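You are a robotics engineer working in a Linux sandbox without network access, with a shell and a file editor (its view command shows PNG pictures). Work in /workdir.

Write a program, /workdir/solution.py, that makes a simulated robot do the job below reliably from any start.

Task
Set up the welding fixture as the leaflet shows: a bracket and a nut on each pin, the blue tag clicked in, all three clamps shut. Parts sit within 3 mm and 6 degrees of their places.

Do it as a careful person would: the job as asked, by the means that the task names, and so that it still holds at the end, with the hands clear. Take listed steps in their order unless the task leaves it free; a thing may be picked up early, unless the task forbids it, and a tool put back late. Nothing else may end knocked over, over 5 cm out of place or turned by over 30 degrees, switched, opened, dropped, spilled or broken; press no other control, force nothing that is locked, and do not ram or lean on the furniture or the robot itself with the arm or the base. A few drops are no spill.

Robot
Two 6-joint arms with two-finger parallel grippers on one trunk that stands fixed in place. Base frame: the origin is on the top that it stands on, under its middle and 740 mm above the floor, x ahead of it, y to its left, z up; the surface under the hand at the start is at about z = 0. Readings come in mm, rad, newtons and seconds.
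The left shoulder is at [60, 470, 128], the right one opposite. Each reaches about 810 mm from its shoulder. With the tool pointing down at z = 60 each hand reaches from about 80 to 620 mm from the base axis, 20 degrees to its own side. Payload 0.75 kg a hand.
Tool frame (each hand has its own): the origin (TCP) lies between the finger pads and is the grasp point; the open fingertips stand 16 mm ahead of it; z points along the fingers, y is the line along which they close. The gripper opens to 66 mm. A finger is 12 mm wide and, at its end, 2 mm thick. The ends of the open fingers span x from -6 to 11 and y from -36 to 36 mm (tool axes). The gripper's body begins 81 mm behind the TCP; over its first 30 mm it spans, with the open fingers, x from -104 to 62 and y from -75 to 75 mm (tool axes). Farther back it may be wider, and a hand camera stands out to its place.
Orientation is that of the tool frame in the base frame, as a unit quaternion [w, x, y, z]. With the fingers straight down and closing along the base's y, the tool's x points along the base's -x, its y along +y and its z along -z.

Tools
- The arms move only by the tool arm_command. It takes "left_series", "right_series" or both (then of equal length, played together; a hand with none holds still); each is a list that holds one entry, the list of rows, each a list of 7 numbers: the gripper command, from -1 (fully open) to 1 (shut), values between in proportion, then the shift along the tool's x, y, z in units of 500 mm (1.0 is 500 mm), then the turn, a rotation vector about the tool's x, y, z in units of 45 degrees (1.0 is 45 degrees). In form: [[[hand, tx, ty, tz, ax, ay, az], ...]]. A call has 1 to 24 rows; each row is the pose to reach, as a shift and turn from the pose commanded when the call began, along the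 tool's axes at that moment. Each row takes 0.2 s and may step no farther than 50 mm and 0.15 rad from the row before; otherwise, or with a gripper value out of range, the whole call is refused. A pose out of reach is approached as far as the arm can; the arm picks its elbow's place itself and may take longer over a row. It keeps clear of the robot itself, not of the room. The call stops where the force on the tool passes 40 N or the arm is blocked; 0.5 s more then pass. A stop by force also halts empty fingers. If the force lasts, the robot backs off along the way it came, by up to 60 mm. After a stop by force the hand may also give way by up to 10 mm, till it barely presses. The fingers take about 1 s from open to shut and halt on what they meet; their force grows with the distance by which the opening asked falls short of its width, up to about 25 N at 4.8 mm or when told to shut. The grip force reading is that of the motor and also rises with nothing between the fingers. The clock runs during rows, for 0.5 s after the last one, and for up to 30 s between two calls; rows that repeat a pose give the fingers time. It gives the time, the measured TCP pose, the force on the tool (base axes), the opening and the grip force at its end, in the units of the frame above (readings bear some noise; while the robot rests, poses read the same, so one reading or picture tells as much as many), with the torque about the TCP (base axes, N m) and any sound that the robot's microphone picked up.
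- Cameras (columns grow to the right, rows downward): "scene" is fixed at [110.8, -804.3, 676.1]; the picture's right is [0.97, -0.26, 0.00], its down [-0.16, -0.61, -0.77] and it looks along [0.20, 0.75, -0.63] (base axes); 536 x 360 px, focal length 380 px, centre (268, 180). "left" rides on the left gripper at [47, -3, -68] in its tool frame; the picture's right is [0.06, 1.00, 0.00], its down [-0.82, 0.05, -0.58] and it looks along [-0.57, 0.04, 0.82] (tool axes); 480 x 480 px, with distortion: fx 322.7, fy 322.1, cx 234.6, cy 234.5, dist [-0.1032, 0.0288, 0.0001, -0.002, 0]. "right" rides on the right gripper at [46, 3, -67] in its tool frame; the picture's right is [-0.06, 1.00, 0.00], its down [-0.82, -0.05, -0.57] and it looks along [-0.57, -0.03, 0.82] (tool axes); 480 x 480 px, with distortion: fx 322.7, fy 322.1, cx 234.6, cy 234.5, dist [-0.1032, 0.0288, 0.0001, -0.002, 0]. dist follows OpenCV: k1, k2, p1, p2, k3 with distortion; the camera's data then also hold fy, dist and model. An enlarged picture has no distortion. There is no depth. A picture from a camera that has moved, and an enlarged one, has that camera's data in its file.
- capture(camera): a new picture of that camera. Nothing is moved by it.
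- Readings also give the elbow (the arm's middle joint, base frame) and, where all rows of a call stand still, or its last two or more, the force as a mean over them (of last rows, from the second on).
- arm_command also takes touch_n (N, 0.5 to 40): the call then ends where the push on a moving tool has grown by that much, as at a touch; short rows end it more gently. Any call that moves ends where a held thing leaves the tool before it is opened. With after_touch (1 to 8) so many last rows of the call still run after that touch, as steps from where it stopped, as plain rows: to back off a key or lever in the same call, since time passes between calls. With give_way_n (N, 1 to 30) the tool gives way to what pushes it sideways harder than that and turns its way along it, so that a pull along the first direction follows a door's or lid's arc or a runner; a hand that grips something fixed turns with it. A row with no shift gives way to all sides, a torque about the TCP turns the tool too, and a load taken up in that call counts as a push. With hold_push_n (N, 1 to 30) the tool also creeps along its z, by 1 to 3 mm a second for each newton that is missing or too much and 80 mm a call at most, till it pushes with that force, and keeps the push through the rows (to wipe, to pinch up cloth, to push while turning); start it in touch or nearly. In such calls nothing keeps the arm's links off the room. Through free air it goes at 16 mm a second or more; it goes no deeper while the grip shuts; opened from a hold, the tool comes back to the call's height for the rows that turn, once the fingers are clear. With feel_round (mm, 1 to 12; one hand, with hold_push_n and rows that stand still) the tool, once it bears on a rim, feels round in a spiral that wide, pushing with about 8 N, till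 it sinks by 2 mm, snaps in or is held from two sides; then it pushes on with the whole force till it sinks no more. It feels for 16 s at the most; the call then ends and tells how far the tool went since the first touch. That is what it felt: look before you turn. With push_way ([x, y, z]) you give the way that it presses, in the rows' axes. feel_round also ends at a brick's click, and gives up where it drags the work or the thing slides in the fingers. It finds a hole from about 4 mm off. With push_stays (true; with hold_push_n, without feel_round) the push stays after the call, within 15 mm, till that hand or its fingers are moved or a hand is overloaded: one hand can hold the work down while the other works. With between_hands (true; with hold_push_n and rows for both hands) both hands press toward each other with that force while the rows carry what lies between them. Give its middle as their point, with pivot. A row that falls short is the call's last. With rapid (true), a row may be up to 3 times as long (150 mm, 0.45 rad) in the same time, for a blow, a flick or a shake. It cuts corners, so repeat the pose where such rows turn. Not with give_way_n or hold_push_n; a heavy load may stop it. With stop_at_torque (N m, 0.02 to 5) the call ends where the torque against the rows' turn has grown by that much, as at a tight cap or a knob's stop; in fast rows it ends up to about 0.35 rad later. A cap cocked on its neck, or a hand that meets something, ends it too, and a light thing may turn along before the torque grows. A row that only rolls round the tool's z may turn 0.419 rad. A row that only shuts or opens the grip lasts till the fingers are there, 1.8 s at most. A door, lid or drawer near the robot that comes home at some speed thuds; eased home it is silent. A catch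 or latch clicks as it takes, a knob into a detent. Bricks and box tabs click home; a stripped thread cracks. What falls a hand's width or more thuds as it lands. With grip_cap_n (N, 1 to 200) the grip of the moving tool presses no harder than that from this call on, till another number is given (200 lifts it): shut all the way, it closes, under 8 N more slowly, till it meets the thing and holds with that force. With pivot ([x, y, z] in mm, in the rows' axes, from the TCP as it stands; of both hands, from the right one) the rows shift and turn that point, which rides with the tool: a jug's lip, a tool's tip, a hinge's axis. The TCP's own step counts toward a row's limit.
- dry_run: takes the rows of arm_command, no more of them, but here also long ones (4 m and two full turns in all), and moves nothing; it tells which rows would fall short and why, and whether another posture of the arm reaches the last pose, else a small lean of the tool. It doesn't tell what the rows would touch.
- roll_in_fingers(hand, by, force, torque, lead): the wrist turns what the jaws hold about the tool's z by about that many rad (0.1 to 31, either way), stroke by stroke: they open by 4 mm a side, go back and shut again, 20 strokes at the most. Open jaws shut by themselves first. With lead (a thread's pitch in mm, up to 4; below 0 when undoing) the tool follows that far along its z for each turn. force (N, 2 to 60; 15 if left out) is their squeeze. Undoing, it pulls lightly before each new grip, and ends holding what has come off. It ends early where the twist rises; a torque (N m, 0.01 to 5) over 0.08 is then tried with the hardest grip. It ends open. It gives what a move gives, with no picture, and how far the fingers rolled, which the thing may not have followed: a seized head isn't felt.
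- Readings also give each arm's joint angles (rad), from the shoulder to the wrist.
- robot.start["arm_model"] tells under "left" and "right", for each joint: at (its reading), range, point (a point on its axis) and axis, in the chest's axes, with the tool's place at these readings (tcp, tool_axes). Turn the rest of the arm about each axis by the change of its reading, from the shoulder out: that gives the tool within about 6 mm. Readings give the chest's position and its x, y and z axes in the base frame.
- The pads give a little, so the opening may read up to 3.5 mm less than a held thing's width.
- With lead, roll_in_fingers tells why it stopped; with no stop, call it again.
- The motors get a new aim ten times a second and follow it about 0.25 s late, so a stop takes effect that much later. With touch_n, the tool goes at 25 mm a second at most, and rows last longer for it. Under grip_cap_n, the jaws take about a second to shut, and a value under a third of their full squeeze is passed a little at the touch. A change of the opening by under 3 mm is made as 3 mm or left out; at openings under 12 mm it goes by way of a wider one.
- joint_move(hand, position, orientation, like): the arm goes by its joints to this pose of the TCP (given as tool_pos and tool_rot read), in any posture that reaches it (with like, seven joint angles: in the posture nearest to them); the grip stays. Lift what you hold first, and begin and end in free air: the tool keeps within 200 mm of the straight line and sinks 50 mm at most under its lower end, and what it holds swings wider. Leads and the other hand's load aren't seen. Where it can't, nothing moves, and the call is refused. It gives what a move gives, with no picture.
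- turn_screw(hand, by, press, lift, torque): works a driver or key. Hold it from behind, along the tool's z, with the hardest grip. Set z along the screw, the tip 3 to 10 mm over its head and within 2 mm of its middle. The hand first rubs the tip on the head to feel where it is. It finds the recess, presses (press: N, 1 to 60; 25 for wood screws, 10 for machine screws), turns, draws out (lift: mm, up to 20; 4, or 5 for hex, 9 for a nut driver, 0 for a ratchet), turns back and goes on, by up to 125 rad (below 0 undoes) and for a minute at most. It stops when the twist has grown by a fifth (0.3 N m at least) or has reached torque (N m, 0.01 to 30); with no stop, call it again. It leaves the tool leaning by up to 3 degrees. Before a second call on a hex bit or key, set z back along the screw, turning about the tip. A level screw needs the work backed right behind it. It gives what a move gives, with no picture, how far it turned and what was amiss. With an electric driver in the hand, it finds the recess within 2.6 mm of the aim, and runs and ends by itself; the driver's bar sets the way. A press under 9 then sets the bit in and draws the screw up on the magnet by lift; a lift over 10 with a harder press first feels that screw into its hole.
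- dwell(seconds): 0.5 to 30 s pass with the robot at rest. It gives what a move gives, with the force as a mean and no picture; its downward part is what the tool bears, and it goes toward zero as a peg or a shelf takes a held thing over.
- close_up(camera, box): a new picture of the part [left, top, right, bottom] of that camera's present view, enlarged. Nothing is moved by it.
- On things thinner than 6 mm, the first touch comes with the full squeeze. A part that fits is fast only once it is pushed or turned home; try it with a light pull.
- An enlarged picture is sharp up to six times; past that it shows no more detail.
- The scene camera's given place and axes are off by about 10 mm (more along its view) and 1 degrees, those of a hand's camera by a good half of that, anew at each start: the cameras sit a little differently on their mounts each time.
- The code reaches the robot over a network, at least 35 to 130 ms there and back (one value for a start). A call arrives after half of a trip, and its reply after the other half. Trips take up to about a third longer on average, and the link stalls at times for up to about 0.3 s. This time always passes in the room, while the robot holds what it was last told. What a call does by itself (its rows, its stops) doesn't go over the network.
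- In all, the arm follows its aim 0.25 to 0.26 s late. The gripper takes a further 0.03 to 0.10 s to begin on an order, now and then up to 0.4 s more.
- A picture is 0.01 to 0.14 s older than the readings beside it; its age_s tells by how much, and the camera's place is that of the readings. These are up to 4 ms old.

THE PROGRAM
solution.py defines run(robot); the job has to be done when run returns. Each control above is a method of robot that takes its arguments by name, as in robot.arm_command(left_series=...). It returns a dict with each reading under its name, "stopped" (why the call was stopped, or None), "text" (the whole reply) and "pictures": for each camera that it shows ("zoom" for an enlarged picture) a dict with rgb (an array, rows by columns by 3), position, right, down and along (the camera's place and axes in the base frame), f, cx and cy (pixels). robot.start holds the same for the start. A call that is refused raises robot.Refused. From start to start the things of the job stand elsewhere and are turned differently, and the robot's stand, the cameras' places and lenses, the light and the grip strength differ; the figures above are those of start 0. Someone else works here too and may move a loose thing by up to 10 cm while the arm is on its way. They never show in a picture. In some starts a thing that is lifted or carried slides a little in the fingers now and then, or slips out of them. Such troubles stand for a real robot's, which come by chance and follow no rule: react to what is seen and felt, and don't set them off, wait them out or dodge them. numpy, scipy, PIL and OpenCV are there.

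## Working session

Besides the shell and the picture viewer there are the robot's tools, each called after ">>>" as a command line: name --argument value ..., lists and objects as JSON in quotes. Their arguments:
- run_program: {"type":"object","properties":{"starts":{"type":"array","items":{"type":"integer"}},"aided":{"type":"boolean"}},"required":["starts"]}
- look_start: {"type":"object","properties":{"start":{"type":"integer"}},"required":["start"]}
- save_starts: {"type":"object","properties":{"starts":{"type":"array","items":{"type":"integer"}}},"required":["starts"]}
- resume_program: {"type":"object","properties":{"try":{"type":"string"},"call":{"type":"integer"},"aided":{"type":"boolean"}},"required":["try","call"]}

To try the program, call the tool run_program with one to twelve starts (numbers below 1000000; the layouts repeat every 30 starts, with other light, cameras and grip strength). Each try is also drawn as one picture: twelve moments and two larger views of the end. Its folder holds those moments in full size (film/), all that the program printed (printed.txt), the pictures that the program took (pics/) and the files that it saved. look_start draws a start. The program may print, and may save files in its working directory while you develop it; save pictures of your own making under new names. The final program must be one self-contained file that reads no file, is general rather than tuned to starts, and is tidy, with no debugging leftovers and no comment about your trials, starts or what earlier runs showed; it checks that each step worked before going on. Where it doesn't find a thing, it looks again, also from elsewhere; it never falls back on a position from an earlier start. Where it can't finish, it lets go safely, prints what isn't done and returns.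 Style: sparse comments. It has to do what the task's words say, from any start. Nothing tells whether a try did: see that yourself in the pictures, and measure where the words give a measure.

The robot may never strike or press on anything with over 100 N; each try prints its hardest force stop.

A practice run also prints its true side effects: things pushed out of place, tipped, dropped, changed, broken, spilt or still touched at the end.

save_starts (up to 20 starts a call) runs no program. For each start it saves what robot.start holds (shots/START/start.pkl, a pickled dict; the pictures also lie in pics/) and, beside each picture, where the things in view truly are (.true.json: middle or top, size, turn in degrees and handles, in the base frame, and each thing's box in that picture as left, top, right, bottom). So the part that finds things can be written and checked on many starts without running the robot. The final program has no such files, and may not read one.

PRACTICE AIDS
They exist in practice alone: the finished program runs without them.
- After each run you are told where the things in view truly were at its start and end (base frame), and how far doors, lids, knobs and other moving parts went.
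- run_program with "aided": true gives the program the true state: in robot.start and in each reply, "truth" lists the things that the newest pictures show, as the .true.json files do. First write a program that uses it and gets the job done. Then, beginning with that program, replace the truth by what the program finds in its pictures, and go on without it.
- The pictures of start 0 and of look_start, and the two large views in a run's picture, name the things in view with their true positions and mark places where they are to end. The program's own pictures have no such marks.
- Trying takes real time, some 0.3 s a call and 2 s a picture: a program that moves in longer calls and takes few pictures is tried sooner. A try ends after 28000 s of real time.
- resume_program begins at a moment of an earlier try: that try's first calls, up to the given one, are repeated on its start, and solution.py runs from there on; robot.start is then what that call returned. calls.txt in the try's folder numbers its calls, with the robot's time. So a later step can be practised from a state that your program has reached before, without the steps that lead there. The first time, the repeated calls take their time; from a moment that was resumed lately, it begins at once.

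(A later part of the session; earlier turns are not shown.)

>>> run_program --starts '[1000,1001,1002,1003,1004,1005,1006,1007,1008,1009,1010,1011]'

```text
start 1000: the program ran to its end; ended at 1125 s after 679 calls; force stops 0; side effects: none; picture: runs/064_start1000/film.png
truly, at the start (base frame, mm): copper electrode middle [87.0, -75.0, 15.0], turned -171.0 degrees; black locating pin middle [248.0, -243.0, 31.0], turned -103.0 degrees; white rest block middle [95.0, -250.0, 21.0], turned 11.0 degrees; bracket blank middle [167.0, 311.0, 17.0], turned -107.0 degrees; weld nut middle [256.0, -208.0, 24.0], turned -103.0 degrees; copper electrode middle [524.0, -201.0, 15.0], turned 155.0 degrees; black locating pin middle [307.0, -256.0, 31.0], turned -103.0 degrees; white rest block middle [359.0, -511.0, 21.0], turned 49.0 degrees; bracket blank middle [289.0, 296.0, 17.0], turned -98.0 degrees; weld nut middle [315.0, -221.0, 24.0], turned -103.0 degrees; copper electrode middle [372.0, -377.0, 15.0], turned -92.0 degrees; black locating pin middle [366.0, -269.0, 31.0], turned -103.0 degrees; white rest block middle [555.0, -304.0, 21.0], turned 108.0 degrees; bracket blank middle [491.0, 348.0, 17.0], turned 135.0 degrees; weld nut middle [373.0, -234.0, 24.0], turned -103.0 degrees; blue data tag middle [497.0, 45.0, 13.0], turned 21.0 degrees
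truly, at the end (base frame, mm): black locating pin middle [296.0, 100.0, 35.0], turned -89.0 degrees; white rest block middle [370.0, 100.0, 29.0], turned -90.0 degrees; bracket blank middle [311.0, 0.0, 55.0], turned 179.0 degrees; weld nut middle [296.0, 100.0, 45.0], turned 91.0 degrees; black locating pin middle [296.0, 1.0, 35.0], turned -90.0 degrees; white rest block middle [371.0, -100.0, 29.0], turned -90.0 degrees; bracket blank middle [309.0, -100.0, 55.0], turned 179.0 degrees; weld nut middle [296.0, 1.0, 45.0], turned -90.0 degrees; black locating pin middle [295.0, -100.0, 35.0], turned -75.0 degrees; white rest block middle [370.0, 0.0, 29.0], turned 90.0 degrees; bracket blank middle [311.0, 99.0, 55.0], turned -179.0 degrees; weld nut middle [295.0, -99.0, 45.0], turned -90.0 degrees; blue data tag middle [233.0, -50.0, 21.0], turned 21.0 degrees; middle red clamp middle [414.0, 0.0, 93.0], turned to 0.2 degrees (shut 0.0, open 90.0); left red clamp middle [414.0, 100.0, 93.0], turned to 0.1 degrees (shut 0.0, open 90.0); right red clamp middle [414.0, -100.0, 93.0], turned to 0.0 degrees (shut 0.0, open 90.0)
truly, parts that move: right red clamp turns from 0 (shut) to 90 (open) degrees: 90 at the start, 0 to 90 on the way, 0 at the end; middle red clamp turns from 0 (shut) to 90 (open) degrees: 90 at the start, 0.2 to 90 on the way, 0.2 at the end; left red clamp turns from 0 (shut) to 90 (open) degrees: 90 at the start, 0.1 to 90 on the way, 0.1 at the end
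trouble: the nut has slid too far in the fingers
The fixture is set up.

start 1001: the program ran to its end; ended at 1120 s after 658 calls; force stops 0; side effects: none; picture: runs/064_start1001/film.png
truly, at the start (base frame, mm): copper electrode middle [425.0, -364.0, 15.0], turned -54.0 degrees; black locating pin middle [245.0, -148.0, 31.0], turned -90.0 degrees; white rest block middle [353.0, -353.0, 21.0], turned -50.0 degrees; bracket blank middle [62.0, 256.0, 17.0], turned -152.0 degrees; weld nut middle [245.0, -112.0, 24.0], turned -90.0 degrees; copper electrode middle [243.0, -303.0, 15.0], turned 108.0 degrees; black locating pin middle [305.0, -148.0, 31.0], turned -90.0 degrees; white rest block middle [288.0, -221.0, 21.0], turned 102.0 degrees; bracket blank middle [319.0, 372.0, 17.0], turned -84.0 degrees; weld nut middle [305.0, -112.0, 24.0], turned -90.0 degrees; copper electrode middle [496.0, -124.0, 15.0], turned 17.0 degrees; black locating pin middle [365.0, -148.0, 31.0], turned -90.0 degrees; white rest block middle [469.0, -268.0, 21.0], turned -8.0 degrees; bracket blank middle [483.0, 513.0, 17.0], turned -90.0 degrees; weld nut middle [365.0, -112.0, 24.0], turned -90.0 degrees; blue data tag middle [186.0, -173.0, 13.0], turned 109.0 degrees
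truly, at the end (base frame, mm): black locating pin middle [295.0, 1.0, 35.0], turned -90.0 degrees; white rest block middle [370.0, 0.0, 29.0], turned -90.0 degrees; bracket blank middle [309.0, 0.0, 55.0], turned 180.0 degrees; weld nut middle [296.0, 99.0, 45.0], turned -149.0 degrees; black locating pin middle [295.0, 100.0, 35.0], turned -76.0 degrees; white rest block middle [371.0, 200.0, 29.0], turned 90.0 degrees; bracket blank middle [310.0, 100.0, 55.0], turned 180.0 degrees; weld nut middle [295.0, 1.0, 45.0], turned -90.0 degrees; black locating pin middle [296.0, 201.0, 35.0], turned 54.0 degrees; white rest block middle [370.0, 101.0, 29.0], turned -90.0 degrees; bracket blank middle [310.0, 202.0, 55.0], turned 178.0 degrees; weld nut middle [297.0, 201.0, 45.0], turned -32.0 degrees; blue data tag middle [233.0, 50.0, 21.0], turned 109.0 degrees; middle red clamp middle [414.0, 100.0, 93.0], turned to -0.0 degrees (shut 0.0, open 90.0); left red clamp middle [414.0, 200.0, 93.0], turned to 0.0 degrees (shut 0.0, open 90.0); right red clamp middle [414.0, 0.0, 93.0], turned to -0.0 degrees (shut 0.0, open 90.0)
truly, parts that move: left red clamp turns from 0 (shut) to 90 (open) degrees: 90 at the start, 0 to 90 on the way, 0 at the end; middle red clamp turns from 0 (shut) to 90 (open) degrees: 90 at the start, -0 to 90 on the way, -0 at the end; right red clamp turns from 0 (shut) to 90 (open) degrees: 90 at the start, -0 to 90 on the way, -0 at the end
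The fixture is set up.

start 1002: the program ran to its end; ended at 1500 s after 946 calls; force stops 0; side effects: none; picture: runs/064_start1002/film.png
truly, at the start (base frame, mm): copper electrode middle [93.0, -170.0, 15.0], turned -56.0 degrees; black locating pin middle [283.0, -245.0, 31.0], turned -88.0 degrees; white rest block middle [461.0, -148.0, 21.0], turned -17.0 degrees; bracket blank middle [60.0, 276.0, 17.0], turned 157.0 degrees; weld nut middle [282.0, -209.0, 24.0], turned -88.0 degrees; copper electrode middle [133.0, -70.0, 15.0], turned -134.0 degrees; black locating pin middle [343.0, -243.0, 31.0], turned -88.0 degrees; white rest block middle [141.0, -294.0, 21.0], turned 23.0 degrees; bracket blank middle [208.0, 363.0, 17.0], turned -94.0 degrees; weld nut middle [342.0, -207.0, 24.0], turned -88.0 degrees; copper electrode middle [257.0, -308.0, 15.0], turned 33.0 degrees; black locating pin middle [403.0, -242.0, 31.0], turned -88.0 degrees; white rest block middle [613.0, -323.0, 21.0], turned 11.0 degrees; bracket blank middle [360.0, 406.0, 17.0], turned 71.0 degrees; weld nut middle [402.0, -206.0, 24.0], turned -88.0 degrees; blue data tag middle [157.0, 16.0, 13.0], turned -68.0 degrees
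truly, at the end (base frame, mm): black locating pin middle [295.0, -50.0, 35.0], turned -74.0 degrees; white rest block middle [370.0, 150.0, 29.0], turned 90.0 degrees; bracket blank middle [310.0, -50.0, 55.0], turned 179.0 degrees; weld nut middle [296.0, -49.0, 45.0], turned -90.0 degrees; black locating pin middle [295.0, 50.0, 35.0], turned -60.0 degrees; white rest block middle [370.0, 49.0, 29.0], turned -90.0 degrees; bracket blank middle [310.0, 50.0, 55.0], turned 180.0 degrees; weld nut middle [295.0, 51.0, 45.0], turned 150.0 degrees; black locating pin middle [296.0, 150.0, 35.0], turned -75.0 degrees; white rest block middle [370.0, -50.0, 29.0], turned 90.0 degrees; bracket blank middle [310.0, 150.0, 55.0], turned 180.0 degrees; weld nut middle [296.0, 150.0, 45.0], turned -90.0 degrees; blue data tag middle [233.0, 0.0, 21.0], turned -67.0 degrees; middle red clamp middle [414.0, 50.0, 93.0], turned to 0.0 degrees (shut 0.0, open 90.0); left red clamp middle [414.0, 150.0, 93.0], turned to -0.0 degrees (shut 0.0, open 90.0); right red clamp middle [414.0, -50.0, 93.0], turned to 0.1 degrees (shut 0.0, open 90.0)
truly, parts that move: left red clamp turns from 0 (shut) to 90 (open) degrees: 90 at the start, -0 to 90 on the way, -0 at the end; middle red clamp turns from 0 (shut) to 90 (open) degrees: 90 at the start, -0 to 90 on the way, 0 at the end; right red clamp turns from 0 (shut) to 90 (open) degrees: 90 at the start, 0.1 to 90 on the way, 0.1 at the end
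trouble: the electrode is not where it was
trouble: stopped in row 6 (right hand): the held thing left the tool; the commanded pose is now the measured one
trouble: stopped in row 5 (left hand): the held thing left the tool; the commanded pose is now the measured one
The fixture is set up.

start 1003: the program ran to its end; ended at 1395 s after 731 calls; force stops 0; side effects: none; picture: runs/064_start1003/film.png
truly, at the start (base frame, mm): copper electrode middle [190.0, -55.0, 15.0], turned -102.0 degrees; black locating pin middle [251.0, -143.0, 31.0], turned -88.0 degrees; white rest block middle [458.0, -180.0, 21.0], turned -9.0 degrees; bracket blank middle [90.0, 230.0, 17.0], turned 41.0 degrees; weld nut middle [250.0, -107.0, 24.0], turned -88.0 degrees; copper electrode middle [345.0, -297.0, 15.0], turned -41.0 degrees; black locating pin middle [311.0, -140.0, 31.0], turned -88.0 degrees; white rest block middle [432.0, -301.0, 21.0], turned 12.0 degrees; bracket blank middle [265.0, 405.0, 17.0], turned -66.0 degrees; weld nut middle [310.0, -104.0, 24.0], turned -88.0 degrees; copper electrode middle [253.0, -351.0, 15.0], turned 173.0 degrees; black locating pin middle [371.0, -138.0, 31.0], turned -88.0 degrees; white rest block middle [147.0, -173.0, 21.0], turned 137.0 degrees; bracket blank middle [475.0, 423.0, 17.0], turned 111.0 degrees; weld nut middle [370.0, -102.0, 24.0], turned -88.0 degrees; blue data tag middle [292.0, -216.0, 13.0], turned -38.0 degrees
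truly, at the end (base frame, mm): black locating pin middle [295.0, 0.0, 35.0], turned -90.0 degrees; white rest block middle [370.0, 101.0, 29.0], turned -90.0 degrees; bracket blank middle [309.0, -1.0, 55.0], turned 180.0 degrees; weld nut middle [295.0, 0.0, 45.0], turned -90.0 degrees; black locating pin middle [295.0, 101.0, 35.0], turned -75.0 degrees; white rest block middle [370.0, 0.0, 29.0], turned -90.0 degrees; bracket blank middle [309.0, 101.0, 55.0], turned 180.0 degrees; weld nut middle [295.0, 100.0, 45.0], turned -150.0 degrees; black locating pin middle [296.0, 200.0, 35.0], turned 150.0 degrees; white rest block middle [370.0, 200.0, 29.0], turned 90.0 degrees; bracket blank middle [310.0, 200.0, 55.0], turned 179.0 degrees; weld nut middle [297.0, 199.0, 45.0], turned -31.0 degrees; blue data tag middle [233.0, 50.0, 21.0], turned -8.0 degrees; middle red clamp middle [414.0, 100.0, 93.0], turned to 0.0 degrees (shut 0.0, open 90.0); left red clamp middle [414.0, 200.0, 93.0], turned to 0.0 degrees (shut 0.0, open 90.0); right red clamp middle [414.0, 0.0, 93.0], turned to -0.0 degrees (shut 0.0, open 90.0)
truly, parts that move: middle red clamp turns from 0 (shut) to 90 (open) degrees: 0 at the start, 0 to 0 on the way, 0 at the end; left red clamp turns from 0 (shut) to 90 (open) degrees: 0 at the start, 0 to 0 on the way, 0 at the end; right red clamp turns from 0 (shut) to 90 (open) degrees: -0 at the start, -0 to -0 on the way, -0 at the end
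trouble: stopped in row 8 (right hand): the held thing left the tool; the commanded pose is now the measured one
trouble: the block lies another way
trouble: the block is not where it was
trouble: the block is not where it was
trouble: the block lies another way
The fixture is set up.

start 1004: the program ran to its end; ended at 1178 s after 714 calls; force stops 0; side effects: none; picture: runs/064_start1004/film.png
truly, at the start (base frame, mm): copper electrode middle [205.0, -283.0, 15.0], turned 72.0 degrees; black locating pin middle [307.0, -245.0, 31.0], turned -105.0 degrees; white rest block middle [507.0, -360.0, 21.0], turned 91.0 degrees; bracket blank middle [181.0, 266.0, 17.0], turned -48.0 degrees; weld nut middle [316.0, -210.0, 24.0], turned -105.0 degrees; copper electrode middle [505.0, -189.0, 15.0], turned -15.0 degrees; black locating pin middle [365.0, -261.0, 31.0], turned -105.0 degrees; white rest block middle [381.0, -360.0, 21.0], turned -61.0 degrees; bracket blank middle [360.0, 301.0, 17.0], turned -77.0 degrees; weld nut middle [374.0, -226.0, 24.0], turned -105.0 degrees; copper electrode middle [207.0, -473.0, 15.0], turned -1.0 degrees; black locating pin middle [423.0, -277.0, 31.0], turned -105.0 degrees; white rest block middle [108.0, -98.0, 21.0], turned 76.0 degrees; bracket blank middle [486.0, 199.0, 17.0], turned 88.0 degrees; weld nut middle [432.0, -242.0, 24.0], turned -105.0 degrees; blue data tag middle [624.0, -212.0, 13.0], turned -51.0 degrees
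truly, at the end (base frame, mm): black locating pin middle [295.0, 101.0, 35.0], turned -75.0 degrees; white rest block middle [370.0, 0.0, 29.0], turned -90.0 degrees; bracket blank middle [310.0, 1.0, 55.0], turned 180.0 degrees; weld nut middle [295.0, 102.0, 45.0], turned -90.0 degrees; black locating pin middle [296.0, 1.0, 35.0], turned -75.0 degrees; white rest block middle [370.0, -100.0, 29.0], turned -90.0 degrees; bracket blank middle [310.0, 101.0, 55.0], turned 179.0 degrees; weld nut middle [295.0, 1.0, 45.0], turned -90.0 degrees; black locating pin middle [296.0, -99.0, 35.0], turned -75.0 degrees; white rest block middle [370.0, 100.0, 29.0], turned 90.0 degrees; bracket blank middle [311.0, -99.0, 55.0], turned 179.0 degrees; weld nut middle [297.0, -99.0, 45.0], turned -90.0 degrees; blue data tag middle [233.0, -50.0, 21.0], turned -4.0 degrees; middle red clamp middle [414.0, 0.0, 93.0], turned to 0.0 degrees (shut 0.0, open 90.0); left red clamp middle [414.0, 100.0, 93.0], turned to -0.0 degrees (shut 0.0, open 90.0); right red clamp middle [414.0, -100.0, 93.0], turned to 0.0 degrees (shut 0.0, open 90.0)
truly, parts that move: right red clamp turns from 0 (shut) to 90 (open) degrees: 90 at the start, 0 to 90 on the way, 0 at the end; middle red clamp turns from 0 (shut) to 90 (open) degrees: 90 at the start, 0 to 90 on the way, 0 at the end; left red clamp turns from 0 (shut) to 90 (open) degrees: 90 at the start, -0 to 90 on the way, -0 at the end
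The fixture is set up.

start 1005: the program ran to its end; ended at 1206 s after 957 calls; force stops 1, the hardest at 52 N; side effects: none; picture: runs/064_start1005/film.png
truly, at the start (base frame, mm): copper electrode middle [137.0, -191.0, 15.0], turned 147.0 degrees; black locating pin middle [243.0, -247.0, 31.0], turned -83.0 degrees; white rest block middle [223.0, -422.0, 21.0], turned -1.0 degrees; bracket blank middle [90.0, 280.0, 17.0], turned -139.0 degrees; copper electrode middle [435.0, -251.0, 15.0], turned 12.0 degrees; black locating pin middle [302.0, -240.0, 31.0], turned -83.0 degrees; white rest block middle [585.0, -334.0, 21.0], turned -2.0 degrees; bracket blank middle [327.0, 290.0, 17.0], turned -88.0 degrees; weld nut middle [298.0, -204.0, 24.0], turned -83.0 degrees; copper electrode middle [165.0, -359.0, 15.0], turned 32.0 degrees; black locating pin middle [362.0, -232.0, 31.0], turned -83.0 degrees; white rest block middle [376.0, -360.0, 21.0], turned -69.0 degrees; bracket blank middle [480.0, 365.0, 17.0], turned -173.0 degrees; weld nut middle [358.0, -197.0, 24.0], turned -83.0 degrees; pin and nut holder middle [300.0, -222.0, 13.0], turned -83.0 degrees; right red clamp middle [454.0, -100.0, 79.0], turned to 90.0 degrees (shut 0.0, open 90.0)
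truly, at the end (base frame, mm): black locating pin middle [294.0, -99.0, 35.0], turned -75.0 degrees; white rest block middle [370.0, -101.0, 29.0], turned -90.0 degrees; bracket blank middle [308.0, -99.0, 55.0], turned 179.0 degrees; weld nut middle [295.0, -99.0, 45.0], turned -89.0 degrees; black locating pin middle [296.0, 1.0, 35.0], turned -60.0 degrees; white rest block middle [370.0, 101.0, 29.0], turned 90.0 degrees; bracket blank middle [310.0, 1.0, 55.0], turned 179.0 degrees; weld nut middle [296.0, 2.0, 45.0], turned -90.0 degrees; black locating pin middle [295.0, 101.0, 35.0], turned -45.0 degrees; white rest block middle [370.0, 1.0, 29.0], turned -90.0 degrees; bracket blank middle [310.0, 101.0, 55.0], turned 180.0 degrees; weld nut middle [296.0, 101.0, 45.0], turned -30.0 degrees; blue data tag middle [233.0, -50.0, 21.0], turned -125.0 degrees; middle red clamp middle [414.0, 0.0, 93.0], turned to 0.0 degrees (shut 0.0, open 90.0); left red clamp middle [414.0, 100.0, 93.0], turned to -0.0 degrees (shut 0.0, open 90.0); right red clamp middle [414.0, -100.0, 93.0], turned to 0.0 degrees (shut 0.0, open 90.0)
truly, parts that move: right red clamp turns from 0 (shut) to 90 (open) degrees: 90 at the start, 0 to 90 on the way, 0 at the end; left red clamp turns from 0 (shut) to 90 (open) degrees: 90 at the start, -0 to 90 on the way, -0 at the end; middle red clamp turns from 0 (shut) to 90 (open) degrees: 90 at the start, 0 to 90 on the way, 0 at the end
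trouble: stopped in row 6 (left hand): the force on the tool passed its limit at 52 N (the readings are from after the stop); the commanded pose is now the measured one
The fixture is set up.

start 1006: the program ran to its end; ended at 1231 s after 816 calls; force stops 0; side effects: none; picture: runs/064_start1006/film.png
truly, at the start (base frame, mm): copper electrode middle [385.0, -113.0, 15.0], turned 2.0 degrees; black locating pin middle [186.0, -160.0, 31.0], turned -91.0 degrees; white rest block middle [130.0, -214.0, 21.0], turned 4.0 degrees; bracket blank middle [222.0, 469.0, 17.0], turned 74.0 degrees; weld nut middle [187.0, -124.0, 24.0], turned -91.0 degrees; copper electrode middle [550.0, -226.0, 15.0], turned -108.0 degrees; black locating pin middle [246.0, -161.0, 31.0], turned -91.0 degrees; white rest block middle [398.0, -190.0, 21.0], turned 16.0 degrees; bracket blank middle [337.0, 420.0, 17.0], turned -89.0 degrees; weld nut middle [247.0, -125.0, 24.0], turned -91.0 degrees; copper electrode middle [134.0, 11.0, 15.0], turned 180.0 degrees; black locating pin middle [306.0, -162.0, 31.0], turned -91.0 degrees; white rest block middle [264.0, -371.0, 21.0], turned -161.0 degrees; bracket blank middle [483.0, 495.0, 17.0], turned 122.0 degrees; weld nut middle [307.0, -126.0, 24.0], turned -91.0 degrees; blue data tag middle [418.0, -362.0, 13.0], turned 84.0 degrees
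truly, at the end (base frame, mm): black locating pin middle [295.0, 199.0, 35.0], turned -32.0 degrees; white rest block middle [370.0, 100.0, 29.0], turned -90.0 degrees; bracket blank middle [311.0, 100.0, 55.0], turned 179.0 degrees; weld nut middle [296.0, 199.0, 45.0], turned -150.0 degrees; black locating pin middle [295.0, 100.0, 35.0], turned -75.0 degrees; white rest block middle [370.0, 200.0, 29.0], turned 90.0 degrees; bracket blank middle [309.0, 1.0, 55.0], turned 180.0 degrees; weld nut middle [296.0, 100.0, 45.0], turned -150.0 degrees; black locating pin middle [295.0, 1.0, 35.0], turned -90.0 degrees; white rest block middle [371.0, 1.0, 29.0], turned 90.0 degrees; bracket blank middle [309.0, 200.0, 55.0], turned 179.0 degrees; weld nut middle [295.0, 1.0, 45.0], turned -90.0 degrees; blue data tag middle [233.0, 50.0, 21.0], turned 144.0 degrees; middle red clamp middle [414.0, 100.0, 93.0], turned to -0.0 degrees (shut 0.0, open 90.0); left red clamp middle [414.0, 200.0, 93.0], turned to 0.0 degrees (shut 0.0, open 90.0); right red clamp middle [414.0, 0.0, 93.0], turned to -0.0 degrees (shut 0.0, open 90.0)
truly, parts that move: left red clamp turns from 0 (shut) to 90 (open) degrees: 90 at the start, 0 to 90 on the way, 0 at the end; middle red clamp turns from 0 (shut) to 90 (open) degrees: 90 at the start, -0 to 90 on the way, -0 at the end; right red clamp turns from 0 (shut) to 90 (open) degrees: 90 at the start, -0 to 90 on the way, -0 at the end
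The fixture is set up.

start 1007: the program ran to its end; ended at 1200 s after 773 calls; force stops 0; side effects: none; picture: runs/064_start1007/film.png
truly, at the start (base frame, mm): copper electrode middle [360.0, -466.0, 15.0], turned 110.0 degrees; black locating pin middle [148.0, -214.0, 31.0], turned -86.0 degrees; white rest block middle [487.0, -266.0, 21.0], turned 75.0 degrees; bracket blank middle [251.0, 345.0, 17.0], turned -90.0 degrees; weld nut middle [146.0, -178.0, 24.0], turned -86.0 degrees; copper electrode middle [445.0, -363.0, 15.0], turned 122.0 degrees; black locating pin middle [208.0, -210.0, 31.0], turned -86.0 degrees; white rest block middle [390.0, -239.0, 21.0], turned 59.0 degrees; bracket blank middle [77.0, 193.0, 17.0], turned -79.0 degrees; weld nut middle [206.0, -174.0, 24.0], turned -86.0 degrees; black locating pin middle [268.0, -206.0, 31.0], turned -86.0 degrees; white rest block middle [270.0, -302.0, 21.0], turned 15.0 degrees; bracket blank middle [360.0, 390.0, 17.0], turned 110.0 degrees; weld nut middle [266.0, -170.0, 24.0], turned -86.0 degrees; blue data tag middle [279.0, -388.0, 13.0], turned 27.0 degrees; pin and nut holder middle [207.0, -192.0, 13.0], turned -86.0 degrees
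truly, at the end (base frame, mm): black locating pin middle [295.0, -49.0, 35.0], turned -105.0 degrees; white rest block middle [370.0, 50.0, 29.0], turned -90.0 degrees; bracket blank middle [311.0, 51.0, 55.0], turned 180.0 degrees; weld nut middle [296.0, -49.0, 45.0], turned -90.0 degrees; black locating pin middle [295.0, 51.0, 35.0], turned -90.0 degrees; white rest block middle [371.0, 150.0, 29.0], turned 90.0 degrees; bracket blank middle [309.0, -49.0, 55.0], turned -180.0 degrees; weld nut middle [296.0, 52.0, 45.0], turned -31.0 degrees; black locating pin middle [295.0, 150.0, 35.0], turned -30.0 degrees; white rest block middle [370.0, -49.0, 29.0], turned -90.0 degrees; bracket blank middle [310.0, 150.0, 55.0], turned 179.0 degrees; weld nut middle [295.0, 149.0, 45.0], turned -90.0 degrees; blue data tag middle [233.0, 0.0, 21.0], turned 86.0 degrees; middle red clamp middle [414.0, 50.0, 93.0], turned to 0.0 degrees (shut 0.0, open 90.0); left red clamp middle [414.0, 150.0, 93.0], turned to -0.0 degrees (shut 0.0, open 90.0); right red clamp middle [414.0, -50.0, 93.0], turned to -0.0 degrees (shut 0.0, open 90.0)
truly, parts that move: left red clamp turns from 0 (shut) to 90 (open) degrees: 90 at the start, -0 to 90 on the way, -0 at the end; right red clamp turns from 0 (shut) to 90 (open) degrees: 90 at the start, -0 to 90 on the way, -0 at the end; middle red clamp turns from 0 (shut) to 90 (open) degrees: 90 at the start, 0 to 90 on the way, 0 at the end
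trouble: the electrode lies another way
The fixture is set up.

start 1008: the program ran to its end; ended at 1230 s after 690 calls; force stops 0; side effects: none; picture: runs/064_start1008/film.png
truly, at the start (base frame, mm): copper electrode middle [170.0, -169.0, 15.0], turned 2.0 degrees; black locating pin middle [268.0, -207.0, 31.0], turned -94.0 degrees; white rest block middle [50.0, -212.0, 21.0], turned -19.0 degrees; bracket blank middle [65.0, 153.0, 17.0], turned -115.0 degrees; weld nut middle [270.0, -171.0, 24.0], turned -94.0 degrees; copper electrode middle [456.0, -213.0, 15.0], turned 150.0 degrees; black locating pin middle [328.0, -212.0, 31.0], turned -94.0 degrees; white rest block middle [374.0, -427.0, 21.0], turned -85.0 degrees; bracket blank middle [342.0, 359.0, 17.0], turned -97.0 degrees; weld nut middle [330.0, -176.0, 24.0], turned -94.0 degrees; copper electrode middle [478.0, -15.0, 15.0], turned -7.0 degrees; black locating pin middle [387.0, -216.0, 31.0], turned -94.0 degrees; white rest block middle [406.0, -356.0, 21.0], turned 180.0 degrees; bracket blank middle [464.0, 340.0, 17.0], turned 92.0 degrees; weld nut middle [390.0, -180.0, 24.0], turned -94.0 degrees; blue data tag middle [474.0, -145.0, 13.0], turned 61.0 degrees
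truly, at the end (base frame, mm): black locating pin middle [294.0, 150.0, 35.0], turned 58.0 degrees; white rest block middle [370.0, 150.0, 29.0], turned -90.0 degrees; bracket blank middle [311.0, -49.0, 55.0], turned 180.0 degrees; weld nut middle [293.0, 151.0, 45.0], turned -90.0 degrees; black locating pin middle [295.0, 51.0, 35.0], turned -75.0 degrees; white rest block middle [370.0, -50.0, 29.0], turned 90.0 degrees; bracket blank middle [310.0, 50.0, 55.0], turned 179.0 degrees; weld nut middle [296.0, 52.0, 45.0], turned -30.0 degrees; black locating pin middle [296.0, -49.0, 35.0], turned -73.0 degrees; white rest block middle [370.0, 50.0, 29.0], turned 90.0 degrees; bracket blank middle [309.0, 150.0, 55.0], turned 180.0 degrees; weld nut middle [297.0, -49.0, 45.0], turned -90.0 degrees; blue data tag middle [233.0, 0.0, 21.0], turned 89.0 degrees; middle red clamp middle [414.0, 50.0, 93.0], turned to -0.0 degrees (shut 0.0, open 90.0); left red clamp middle [414.0, 150.0, 93.0], turned to 0.0 degrees (shut 0.0, open 90.0); right red clamp middle [414.0, -50.0, 93.0], turned to -0.0 degrees (shut 0.0, open 90.0)
truly, parts that move: right red clamp turns from 0 (shut) to 90 (open) degrees: 90 at the start, -0 to 90 on the way, -0 at the end; middle red clamp turns from 0 (shut) to 90 (open) degrees: 90 at the start, -0 to 90 on the way, -0 at the end; left red clamp turns from 0 (shut) to 90 (open) degrees: 90 at the start, 0 to 90 on the way, 0 at the end
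trouble: the electrode is not where it was
The fixture is set up.

start 1009: the program ran to its end; ended at 1152 s after 808 calls; force stops 0; side effects: none; picture: runs/064_start1009/film.png
truly, at the start (base frame, mm): copper electrode middle [229.0, -319.0, 15.0], turned 162.0 degrees; black locating pin middle [250.0, -250.0, 31.0], turned -76.0 degrees; white rest block middle [-26.0, -111.0, 21.0], turned 175.0 degrees; bracket blank middle [140.0, 280.0, 17.0], turned 33.0 degrees; weld nut middle [241.0, -216.0, 24.0], turned -76.0 degrees; copper electrode middle [434.0, -111.0, 15.0], turned -125.0 degrees; black locating pin middle [308.0, -236.0, 31.0], turned -76.0 degrees; white rest block middle [407.0, -330.0, 21.0], turned -27.0 degrees; bracket blank middle [299.0, 312.0, 17.0], turned -87.0 degrees; weld nut middle [300.0, -201.0, 24.0], turned -76.0 degrees; copper electrode middle [529.0, -192.0, 15.0], turned -176.0 degrees; black locating pin middle [367.0, -221.0, 31.0], turned -76.0 degrees; white rest block middle [118.0, -327.0, 21.0], turned 124.0 degrees; bracket blank middle [388.0, 382.0, 17.0], turned -91.0 degrees; weld nut middle [358.0, -186.0, 24.0], turned -76.0 degrees; blue data tag middle [100.0, -93.0, 13.0], turned -166.0 degrees
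truly, at the end (base frame, mm): black locating pin middle [246.0, -49.0, 35.0], turned -59.0 degrees; white rest block middle [320.0, 150.0, 29.0], turned -90.0 degrees; bracket blank middle [261.0, -48.0, 55.0], turned 179.0 degrees; weld nut middle [246.0, -48.0, 45.0], turned -89.0 degrees; black locating pin middle [245.0, 50.0, 35.0], turned 89.0 degrees; white rest block middle [320.0, -50.0, 29.0], turned -90.0 degrees; bracket blank middle [259.0, 49.0, 55.0], turned 179.0 degrees; weld nut middle [244.0, 51.0, 45.0], turned -150.0 degrees; black locating pin middle [245.0, 149.0, 35.0], turned -23.0 degrees; white rest block middle [320.0, 50.0, 29.0], turned -90.0 degrees; bracket blank middle [259.0, 149.0, 55.0], turned 180.0 degrees; weld nut middle [246.0, 149.0, 45.0], turned -150.0 degrees; blue data tag middle [183.0, 0.0, 21.0], turned 169.0 degrees; middle red clamp middle [364.0, 50.0, 93.0], turned to 0.0 degrees (shut 0.0, open 90.0); left red clamp middle [364.0, 150.0, 93.0], turned to 0.0 degrees (shut 0.0, open 90.0); right red clamp middle [364.0, -50.0, 93.0], turned to 0.0 degrees (shut 0.0, open 90.0)
truly, parts that move: middle red clamp turns from 0 (shut) to 90 (open) degrees: 0 at the start, 0 to 0 on the way, 0 at the end; left red clamp turns from 0 (shut) to 90 (open) degrees: 0 at the start, 0 to 0 on the way, 0 at the end; right red clamp turns from 0 (shut) to 90 (open) degrees: 0 at the start, 0 to 0 on the way, 0 at the end
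trouble: the tag is not where it was
The fixture is set up.

start 1010: the program ran to its end; ended at 1119 s after 836 calls; force stops 0; side effects: none; picture: runs/064_start1010/film.png
truly, at the start (base frame, mm): copper electrode middle [85.0, -286.0, 15.0], turned -123.0 degrees; black locating pin middle [251.0, -251.0, 31.0], turned -88.0 degrees; white rest block middle [284.0, -360.0, 21.0], turned 151.0 degrees; bracket blank middle [110.0, 184.0, 17.0], turned 81.0 degrees; weld nut middle [250.0, -215.0, 24.0], turned -88.0 degrees; copper electrode middle [74.0, -105.0, 15.0], turned 61.0 degrees; black locating pin middle [311.0, -248.0, 31.0], turned -88.0 degrees; white rest block middle [514.0, -276.0, 21.0], turned 7.0 degrees; bracket blank middle [329.0, 344.0, 17.0], turned 93.0 degrees; weld nut middle [310.0, -212.0, 24.0], turned -88.0 degrees; copper electrode middle [475.0, -493.0, 15.0], turned -151.0 degrees; black locating pin middle [371.0, -246.0, 31.0], turned -88.0 degrees; white rest block middle [524.0, -389.0, 21.0], turned -164.0 degrees; bracket blank middle [586.0, 353.0, 17.0], turned 105.0 degrees; weld nut middle [370.0, -210.0, 24.0], turned -88.0 degrees; blue data tag middle [466.0, -203.0, 13.0], turned -36.0 degrees
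truly, at the end (base frame, mm): black locating pin middle [296.0, -99.0, 35.0], turned -75.0 degrees; white rest block middle [370.0, 1.0, 29.0], turned 90.0 degrees; bracket blank middle [310.0, -100.0, 55.0], turned 179.0 degrees; weld nut middle [296.0, -99.0, 45.0], turned -90.0 degrees; black locating pin middle [295.0, 1.0, 35.0], turned -75.0 degrees; white rest block middle [370.0, 100.0, 29.0], turned 90.0 degrees; bracket blank middle [309.0, 0.0, 55.0], turned 180.0 degrees; weld nut middle [296.0, 1.0, 45.0], turned -90.0 degrees; black locating pin middle [294.0, 99.0, 35.0], turned -41.0 degrees; white rest block middle [370.0, -100.0, 29.0], turned -90.0 degrees; bracket blank middle [308.0, 99.0, 55.0], turned -178.0 degrees; weld nut middle [294.0, 100.0, 45.0], turned -149.0 degrees; blue data tag middle [233.0, -50.0, 21.0], turned 9.0 degrees; middle red clamp middle [414.0, 0.0, 93.0], turned to 0.1 degrees (shut 0.0, open 90.0); left red clamp middle [414.0, 100.0, 93.0], turned to 0.0 degrees (shut 0.0, open 90.0); right red clamp middle [414.0, -100.0, 93.0], turned to 0.0 degrees (shut 0.0, open 90.0)
truly, parts that move: right red clamp turns from 0 (shut) to 90 (open) degrees: 90 at the start, 0 to 90 on the way, 0 at the end; left red clamp turns from 0 (shut) to 90 (open) degrees: 90 at the start, 0 to 90 on the way, 0 at the end; middle red clamp turns from 0 (shut) to 90 (open) degrees: 90 at the start, 0.1 to 90 on the way, 0.1 at the end
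trouble: the bracket is not where it was
The fixture is set up.

start 1011: the program ran to its end; ended at 1305 s after 834 calls; force stops 0; side effects: none; picture: runs/064_start1011/film.png
truly, at the start (base frame, mm): copper electrode middle [407.0, -254.0, 15.0], turned -99.0 degrees; white rest block middle [340.0, -488.0, 21.0], turned 141.0 degrees; bracket blank middle [51.0, 316.0, 17.0], turned 44.0 degrees; copper electrode middle [325.0, -393.0, 15.0], turned 46.0 degrees; white rest block middle [59.0, -230.0, 21.0], turned -80.0 degrees; bracket blank middle [228.0, 239.0, 17.0], turned -102.0 degrees; copper electrode middle [194.0, -393.0, 15.0], turned 82.0 degrees; white rest block middle [424.0, -350.0, 21.0], turned 44.0 degrees; bracket blank middle [453.0, 249.0, 17.0], turned 118.0 degrees; pin and nut holder middle [267.0, -289.0, 13.0], turned -79.0 degrees; right red clamp middle [404.0, -150.0, 79.0], turned to 90.0 degrees (shut 0.0, open 90.0); leaflet middle [597.0, -104.0, 133.0], turned -89.0 degrees; middle red clamp middle [404.0, -50.0, 79.0], turned to 90.0 degrees (shut 0.0, open 90.0); left red clamp middle [404.0, 50.0, 79.0], turned to 90.0 degrees (shut 0.0, open 90.0)
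truly, at the end (base frame, mm): black locating pin middle [245.0, -150.0, 35.0], turned -60.0 degrees; white rest block middle [320.0, -151.0, 29.0], turned -90.0 degrees; bracket blank middle [261.0, 50.0, 55.0], turned 179.0 degrees; weld nut middle [246.0, -149.0, 45.0], turned -91.0 degrees; black locating pin middle [245.0, -50.0, 35.0], turned -57.0 degrees; white rest block middle [321.0, 50.0, 29.0], turned 90.0 degrees; bracket blank middle [260.0, -150.0, 55.0], turned 179.0 degrees; weld nut middle [246.0, -50.0, 45.0], turned -30.0 degrees; black locating pin middle [246.0, 50.0, 35.0], turned 180.0 degrees; white rest block middle [320.0, -50.0, 29.0], turned -90.0 degrees; bracket blank middle [259.0, -50.0, 55.0], turned -180.0 degrees; weld nut middle [246.0, 51.0, 45.0], turned -150.0 degrees; blue data tag middle [183.0, -100.0, 21.0], turned -178.0 degrees; middle red clamp middle [364.0, -50.0, 93.0], turned to 0.0 degrees (shut 0.0, open 90.0); left red clamp middle [364.0, 50.0, 93.0], turned to 0.0 degrees (shut 0.0, open 90.0); right red clamp middle [364.0, -150.0, 93.0], turned to 0.2 degrees (shut 0.0, open 90.0)
truly, parts that move: right red clamp turns from 0 (shut) to 90 (open) degrees: 90 at the start, 0.2 to 90 on the way, 0.2 at the end; middle red clamp turns from 0 (shut) to 90 (open) degrees: 90 at the start, 0 to 90 on the way, 0 at the end; left red clamp turns from 0 (shut) to 90 (open) degrees: 90 at the start, 0 to 90 on the way, 0 at the end
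trouble: the electrode is not where it was
trouble: the bracket has slid too far in the fingers
trouble: there is no place to set the bracket down
trouble: there is no place to set the bracket down
trouble: there is no place to set the bracket down
The fixture is set up.
```

View /workdir/runs/064_start1011/film.png

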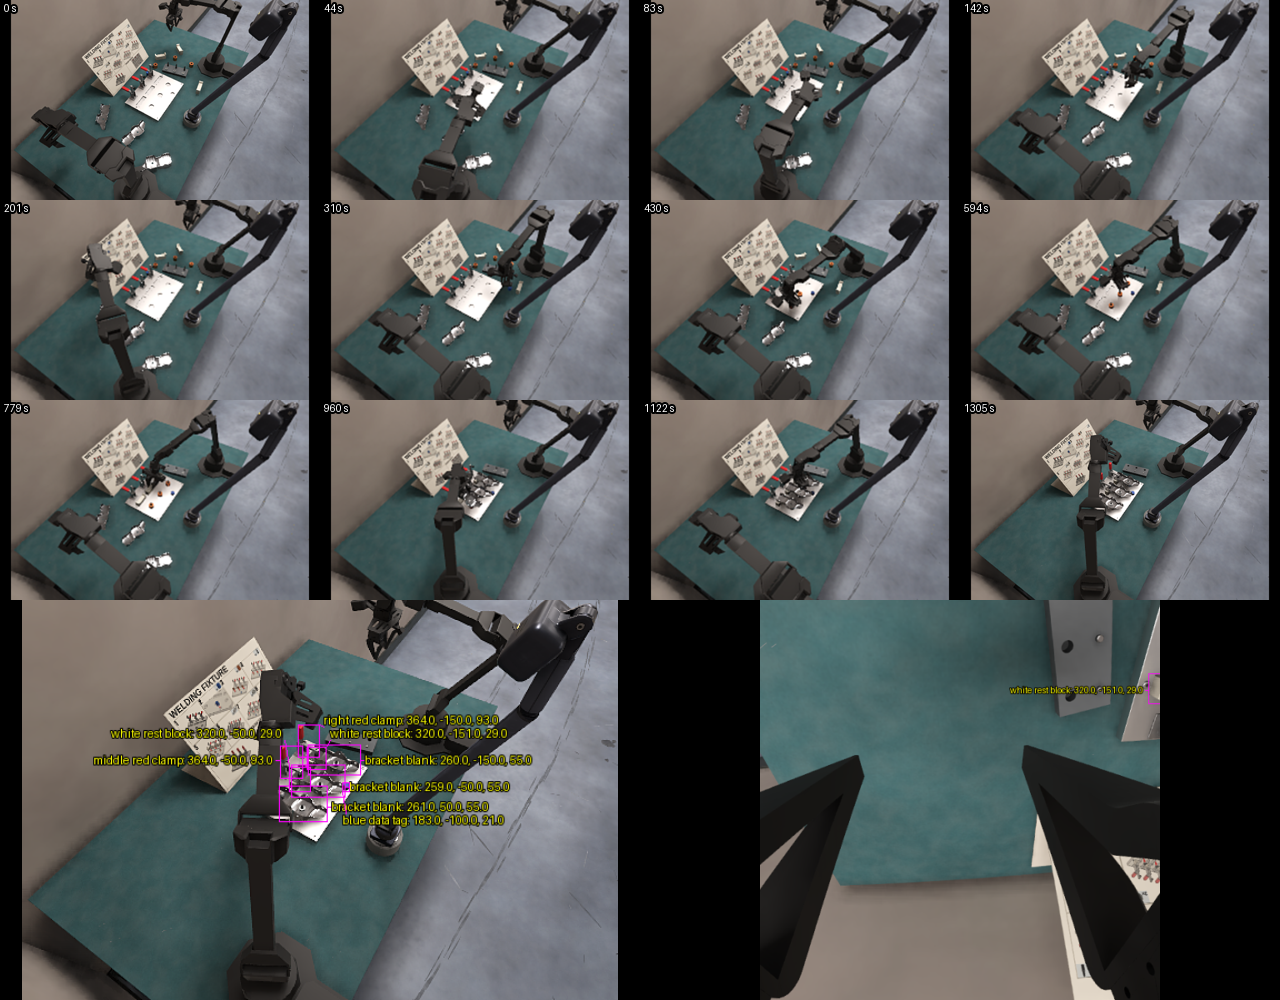

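```bash
cd /workdir/runs; ls 064_start1011 | head; ls 064_start1011/film; ls 064_start1011/pics | wc -l; grep -n "limit" 064_start1005/calls.txt | head; df -h /workdir | tail -1
```

```text
calls.txt
film
film.png
pics
printed.txt
solution.py
00_0s.png
01_44s.png
02_83s.png
03_142s.png
04_201s.png
05_310s.png
06_430s.png
07_594s.png
08_779s.png
09_960s.png
10_1122s.png
11_1305s.png
288
/dev/vda        252G   36G   46G  45% /
```

```bash
cd /workdir/runs; ls 064_start1003/pics | tail -8; tail -8 064_start1003/calls.txt | cut -c1-200; cat > /tmp/m.py <<'E'
import glob,sys,cv2,numpy as np
tiles=[]
for d in sorted(glob.glob('/workdir/runs/%s_start*'%sys.argv[1])):
    ps=sorted(p for p in glob.glob(d+'/pics/*.*') if not p.endswith('json') and 'scene' not in p)
    ps.sort(key=lambda p:int(p.split('/')[-1].split('_')[0]))
    im=cv2.imread(ps[-int(sys.argv[2])]); im=cv2.resize(im,(420,420))
    cv2.putText(im,d.split('start')[1]+' '+ps[-int(sys.argv[2])].split('/')[-1],(5,20),0,0.6,(0,255,255),2)
    tiles.append(im)
while len(tiles)%4: tiles.append(tiles[0]*0)
cv2.imwrite('/tmp/ends.png',np.vstack([np.hstack(tiles[i:i+4]) for i in range(0,len(tiles),4)]))
E
python3 /tmp/m.py 064 1
```

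```text
733_right.json
733_right.png
760_left.json
760_left.png
788_left.json
788_left.png
791_left.json
791_left.png
724 1384.5 s arm_command
725 1388.3 s arm_command
726 1390.6 s arm_command
727 1391.7 s dwell
728 1391.8 s capture
729 1394.1 s arm_command
730 1395.2 s dwell
731 1395.3 s capture
```

View /tmp/ends.png

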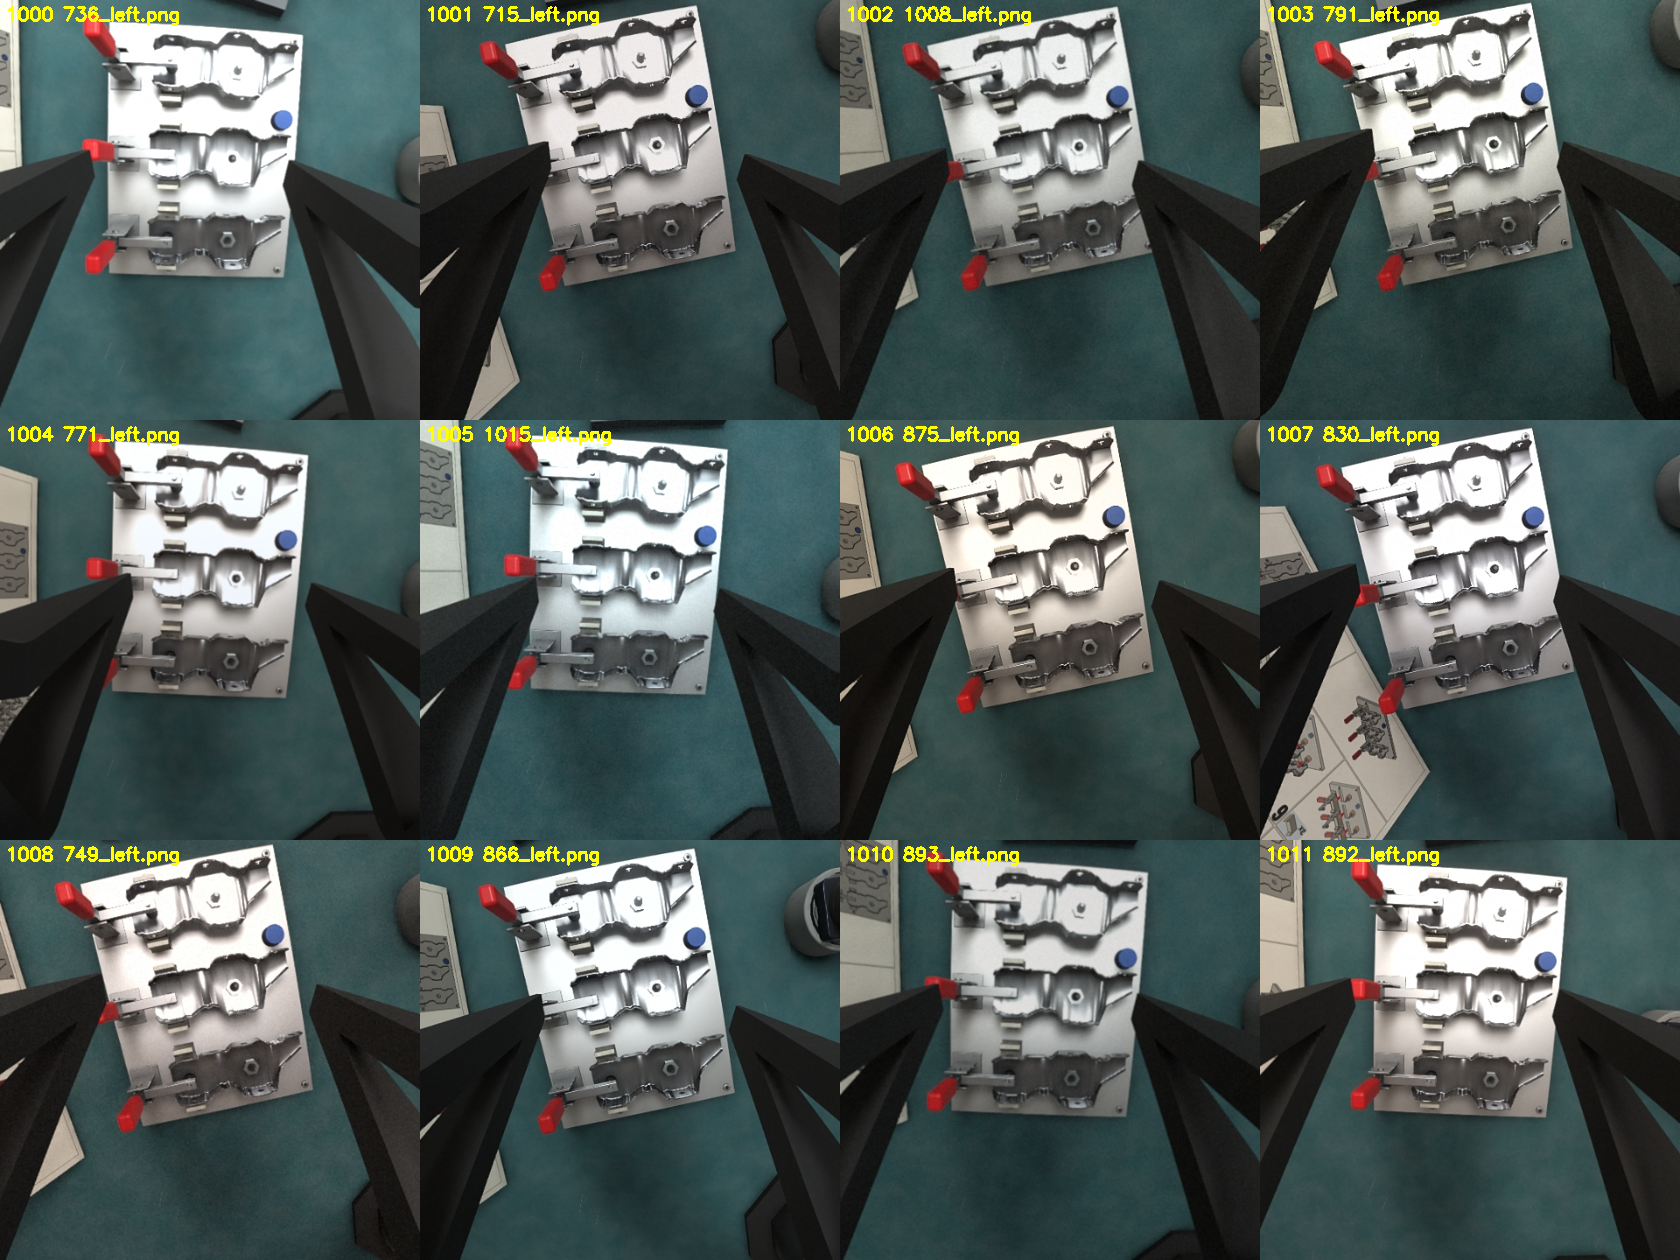

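```bash
cd /workdir; cat runs/064_start1011/printed.txt | cut -c1-200; echo; cat runs/064_start1005/printed.txt | cut -c1-200; grep -n "no place to set" -B32 -A22 solution.py | head -150
```

```text
trouble: the electrode is not where it was
trouble: the bracket has slid too far in the fingers
trouble: there is no place to set the bracket down
trouble: there is no place to set the bracket down
trouble: there is no place to set the bracket down
The fixture is set up.

trouble: stopped in row 6 (left hand): the force on the tool passed its limit at 52 N (the readings are from after the stop); the commanded pose is now the measured one
The fixture is set up.
1772-    def click_in(self, tag):
1773-        """Presses on the tag's top with the shut fingertips until it snaps."""
1774-        button = KINDS["button"]
1775-        site = Site(self.things(tag), tag.pose, 1, 0, button)
1776-        _, berths = best_transfer(self.arms, button.grasps, [site])
1777-        if not berths:
1778-            raise Failed("no hand can press the tag")
1779-        berth, arm = berths[0], berths[0].arm
1780-        self.presses += 1
1781-        arm.heard.clear()
1782-        self.approach(berth)
1783-        arm.grip(0)
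1784-        arm.learn()
1785-        arm.slide(berth.tool(6))
1786-        arm.learn()
1787-        for push in range(4, 50, 3):
1788-            stop = arm.follow(arm.line([berth.tool(-push)], 3))
1789-            if stop or arm.heard or arm.force[2] > 34:
1790-                break
1791-        self.clicked = bool(arm.heard)
1792-        berth.leave()
1793-
1794-    def carry_on(self, arm, place):
1795-        """Berth and place for a part that is still held after some trouble."""
1796-        load, end = arm.load, self.site(arm.load.part, place, 6)
1797-        self.see_load(arm)
1798-        goals = [(0.0, place, end)] if load.firm and self.setbacks < 2 else []
1799-        for _, goal, site in goals + self.relays(load.part, end):
1800-            for grasp in load.grasps(goal.depth):
1801-                berth = site.berth(arm, grasp)
1802-                if berth:
1803-                    return berth, goal
1804:        raise Failed(f"there is no place to set the {load.part.kind.name} down")
1805-
1806-    def fill(self, kind):
1807-        """Moves a part of the kind to an empty place, or to a stopover on the way there."""
1808-        empty = [place for place in self.places if place.kind is kind and not place.part]
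1809-        holding = next((arm for arm in self.arms if arm.load), None)
1810-        if self.errand is None or self.errand[0] not in self.loose:
1811-            pairs = zip(sorted(self.spare(kind.name), key=lambda part: part.pose[1, 3]), empty)
1812-            self.errand = max(pairs, key=lambda pair: apart(pair[0].pose, pair[1].pose))
1813-        part, place = self.errand
1814-        if holding:
1815-            put, goal = self.carry_on(holding, place)
1816-        else:
1817-            pick, put, goal = self.plan(part, place)
1818-            self.take(part, pick)
1819-        put.arm.heard.clear()
1820-        self.put(put, goal)
1821-        self.setbacks = 0
1822-        if goal is place:
1823-            place.part, self.errand = part, None
1824-            self.clicked |= kind.name == "tag" and any("snap" in sound for sound in put.arm.heard)
1825-
1826-    def plan_swing(self, lever, start):
```

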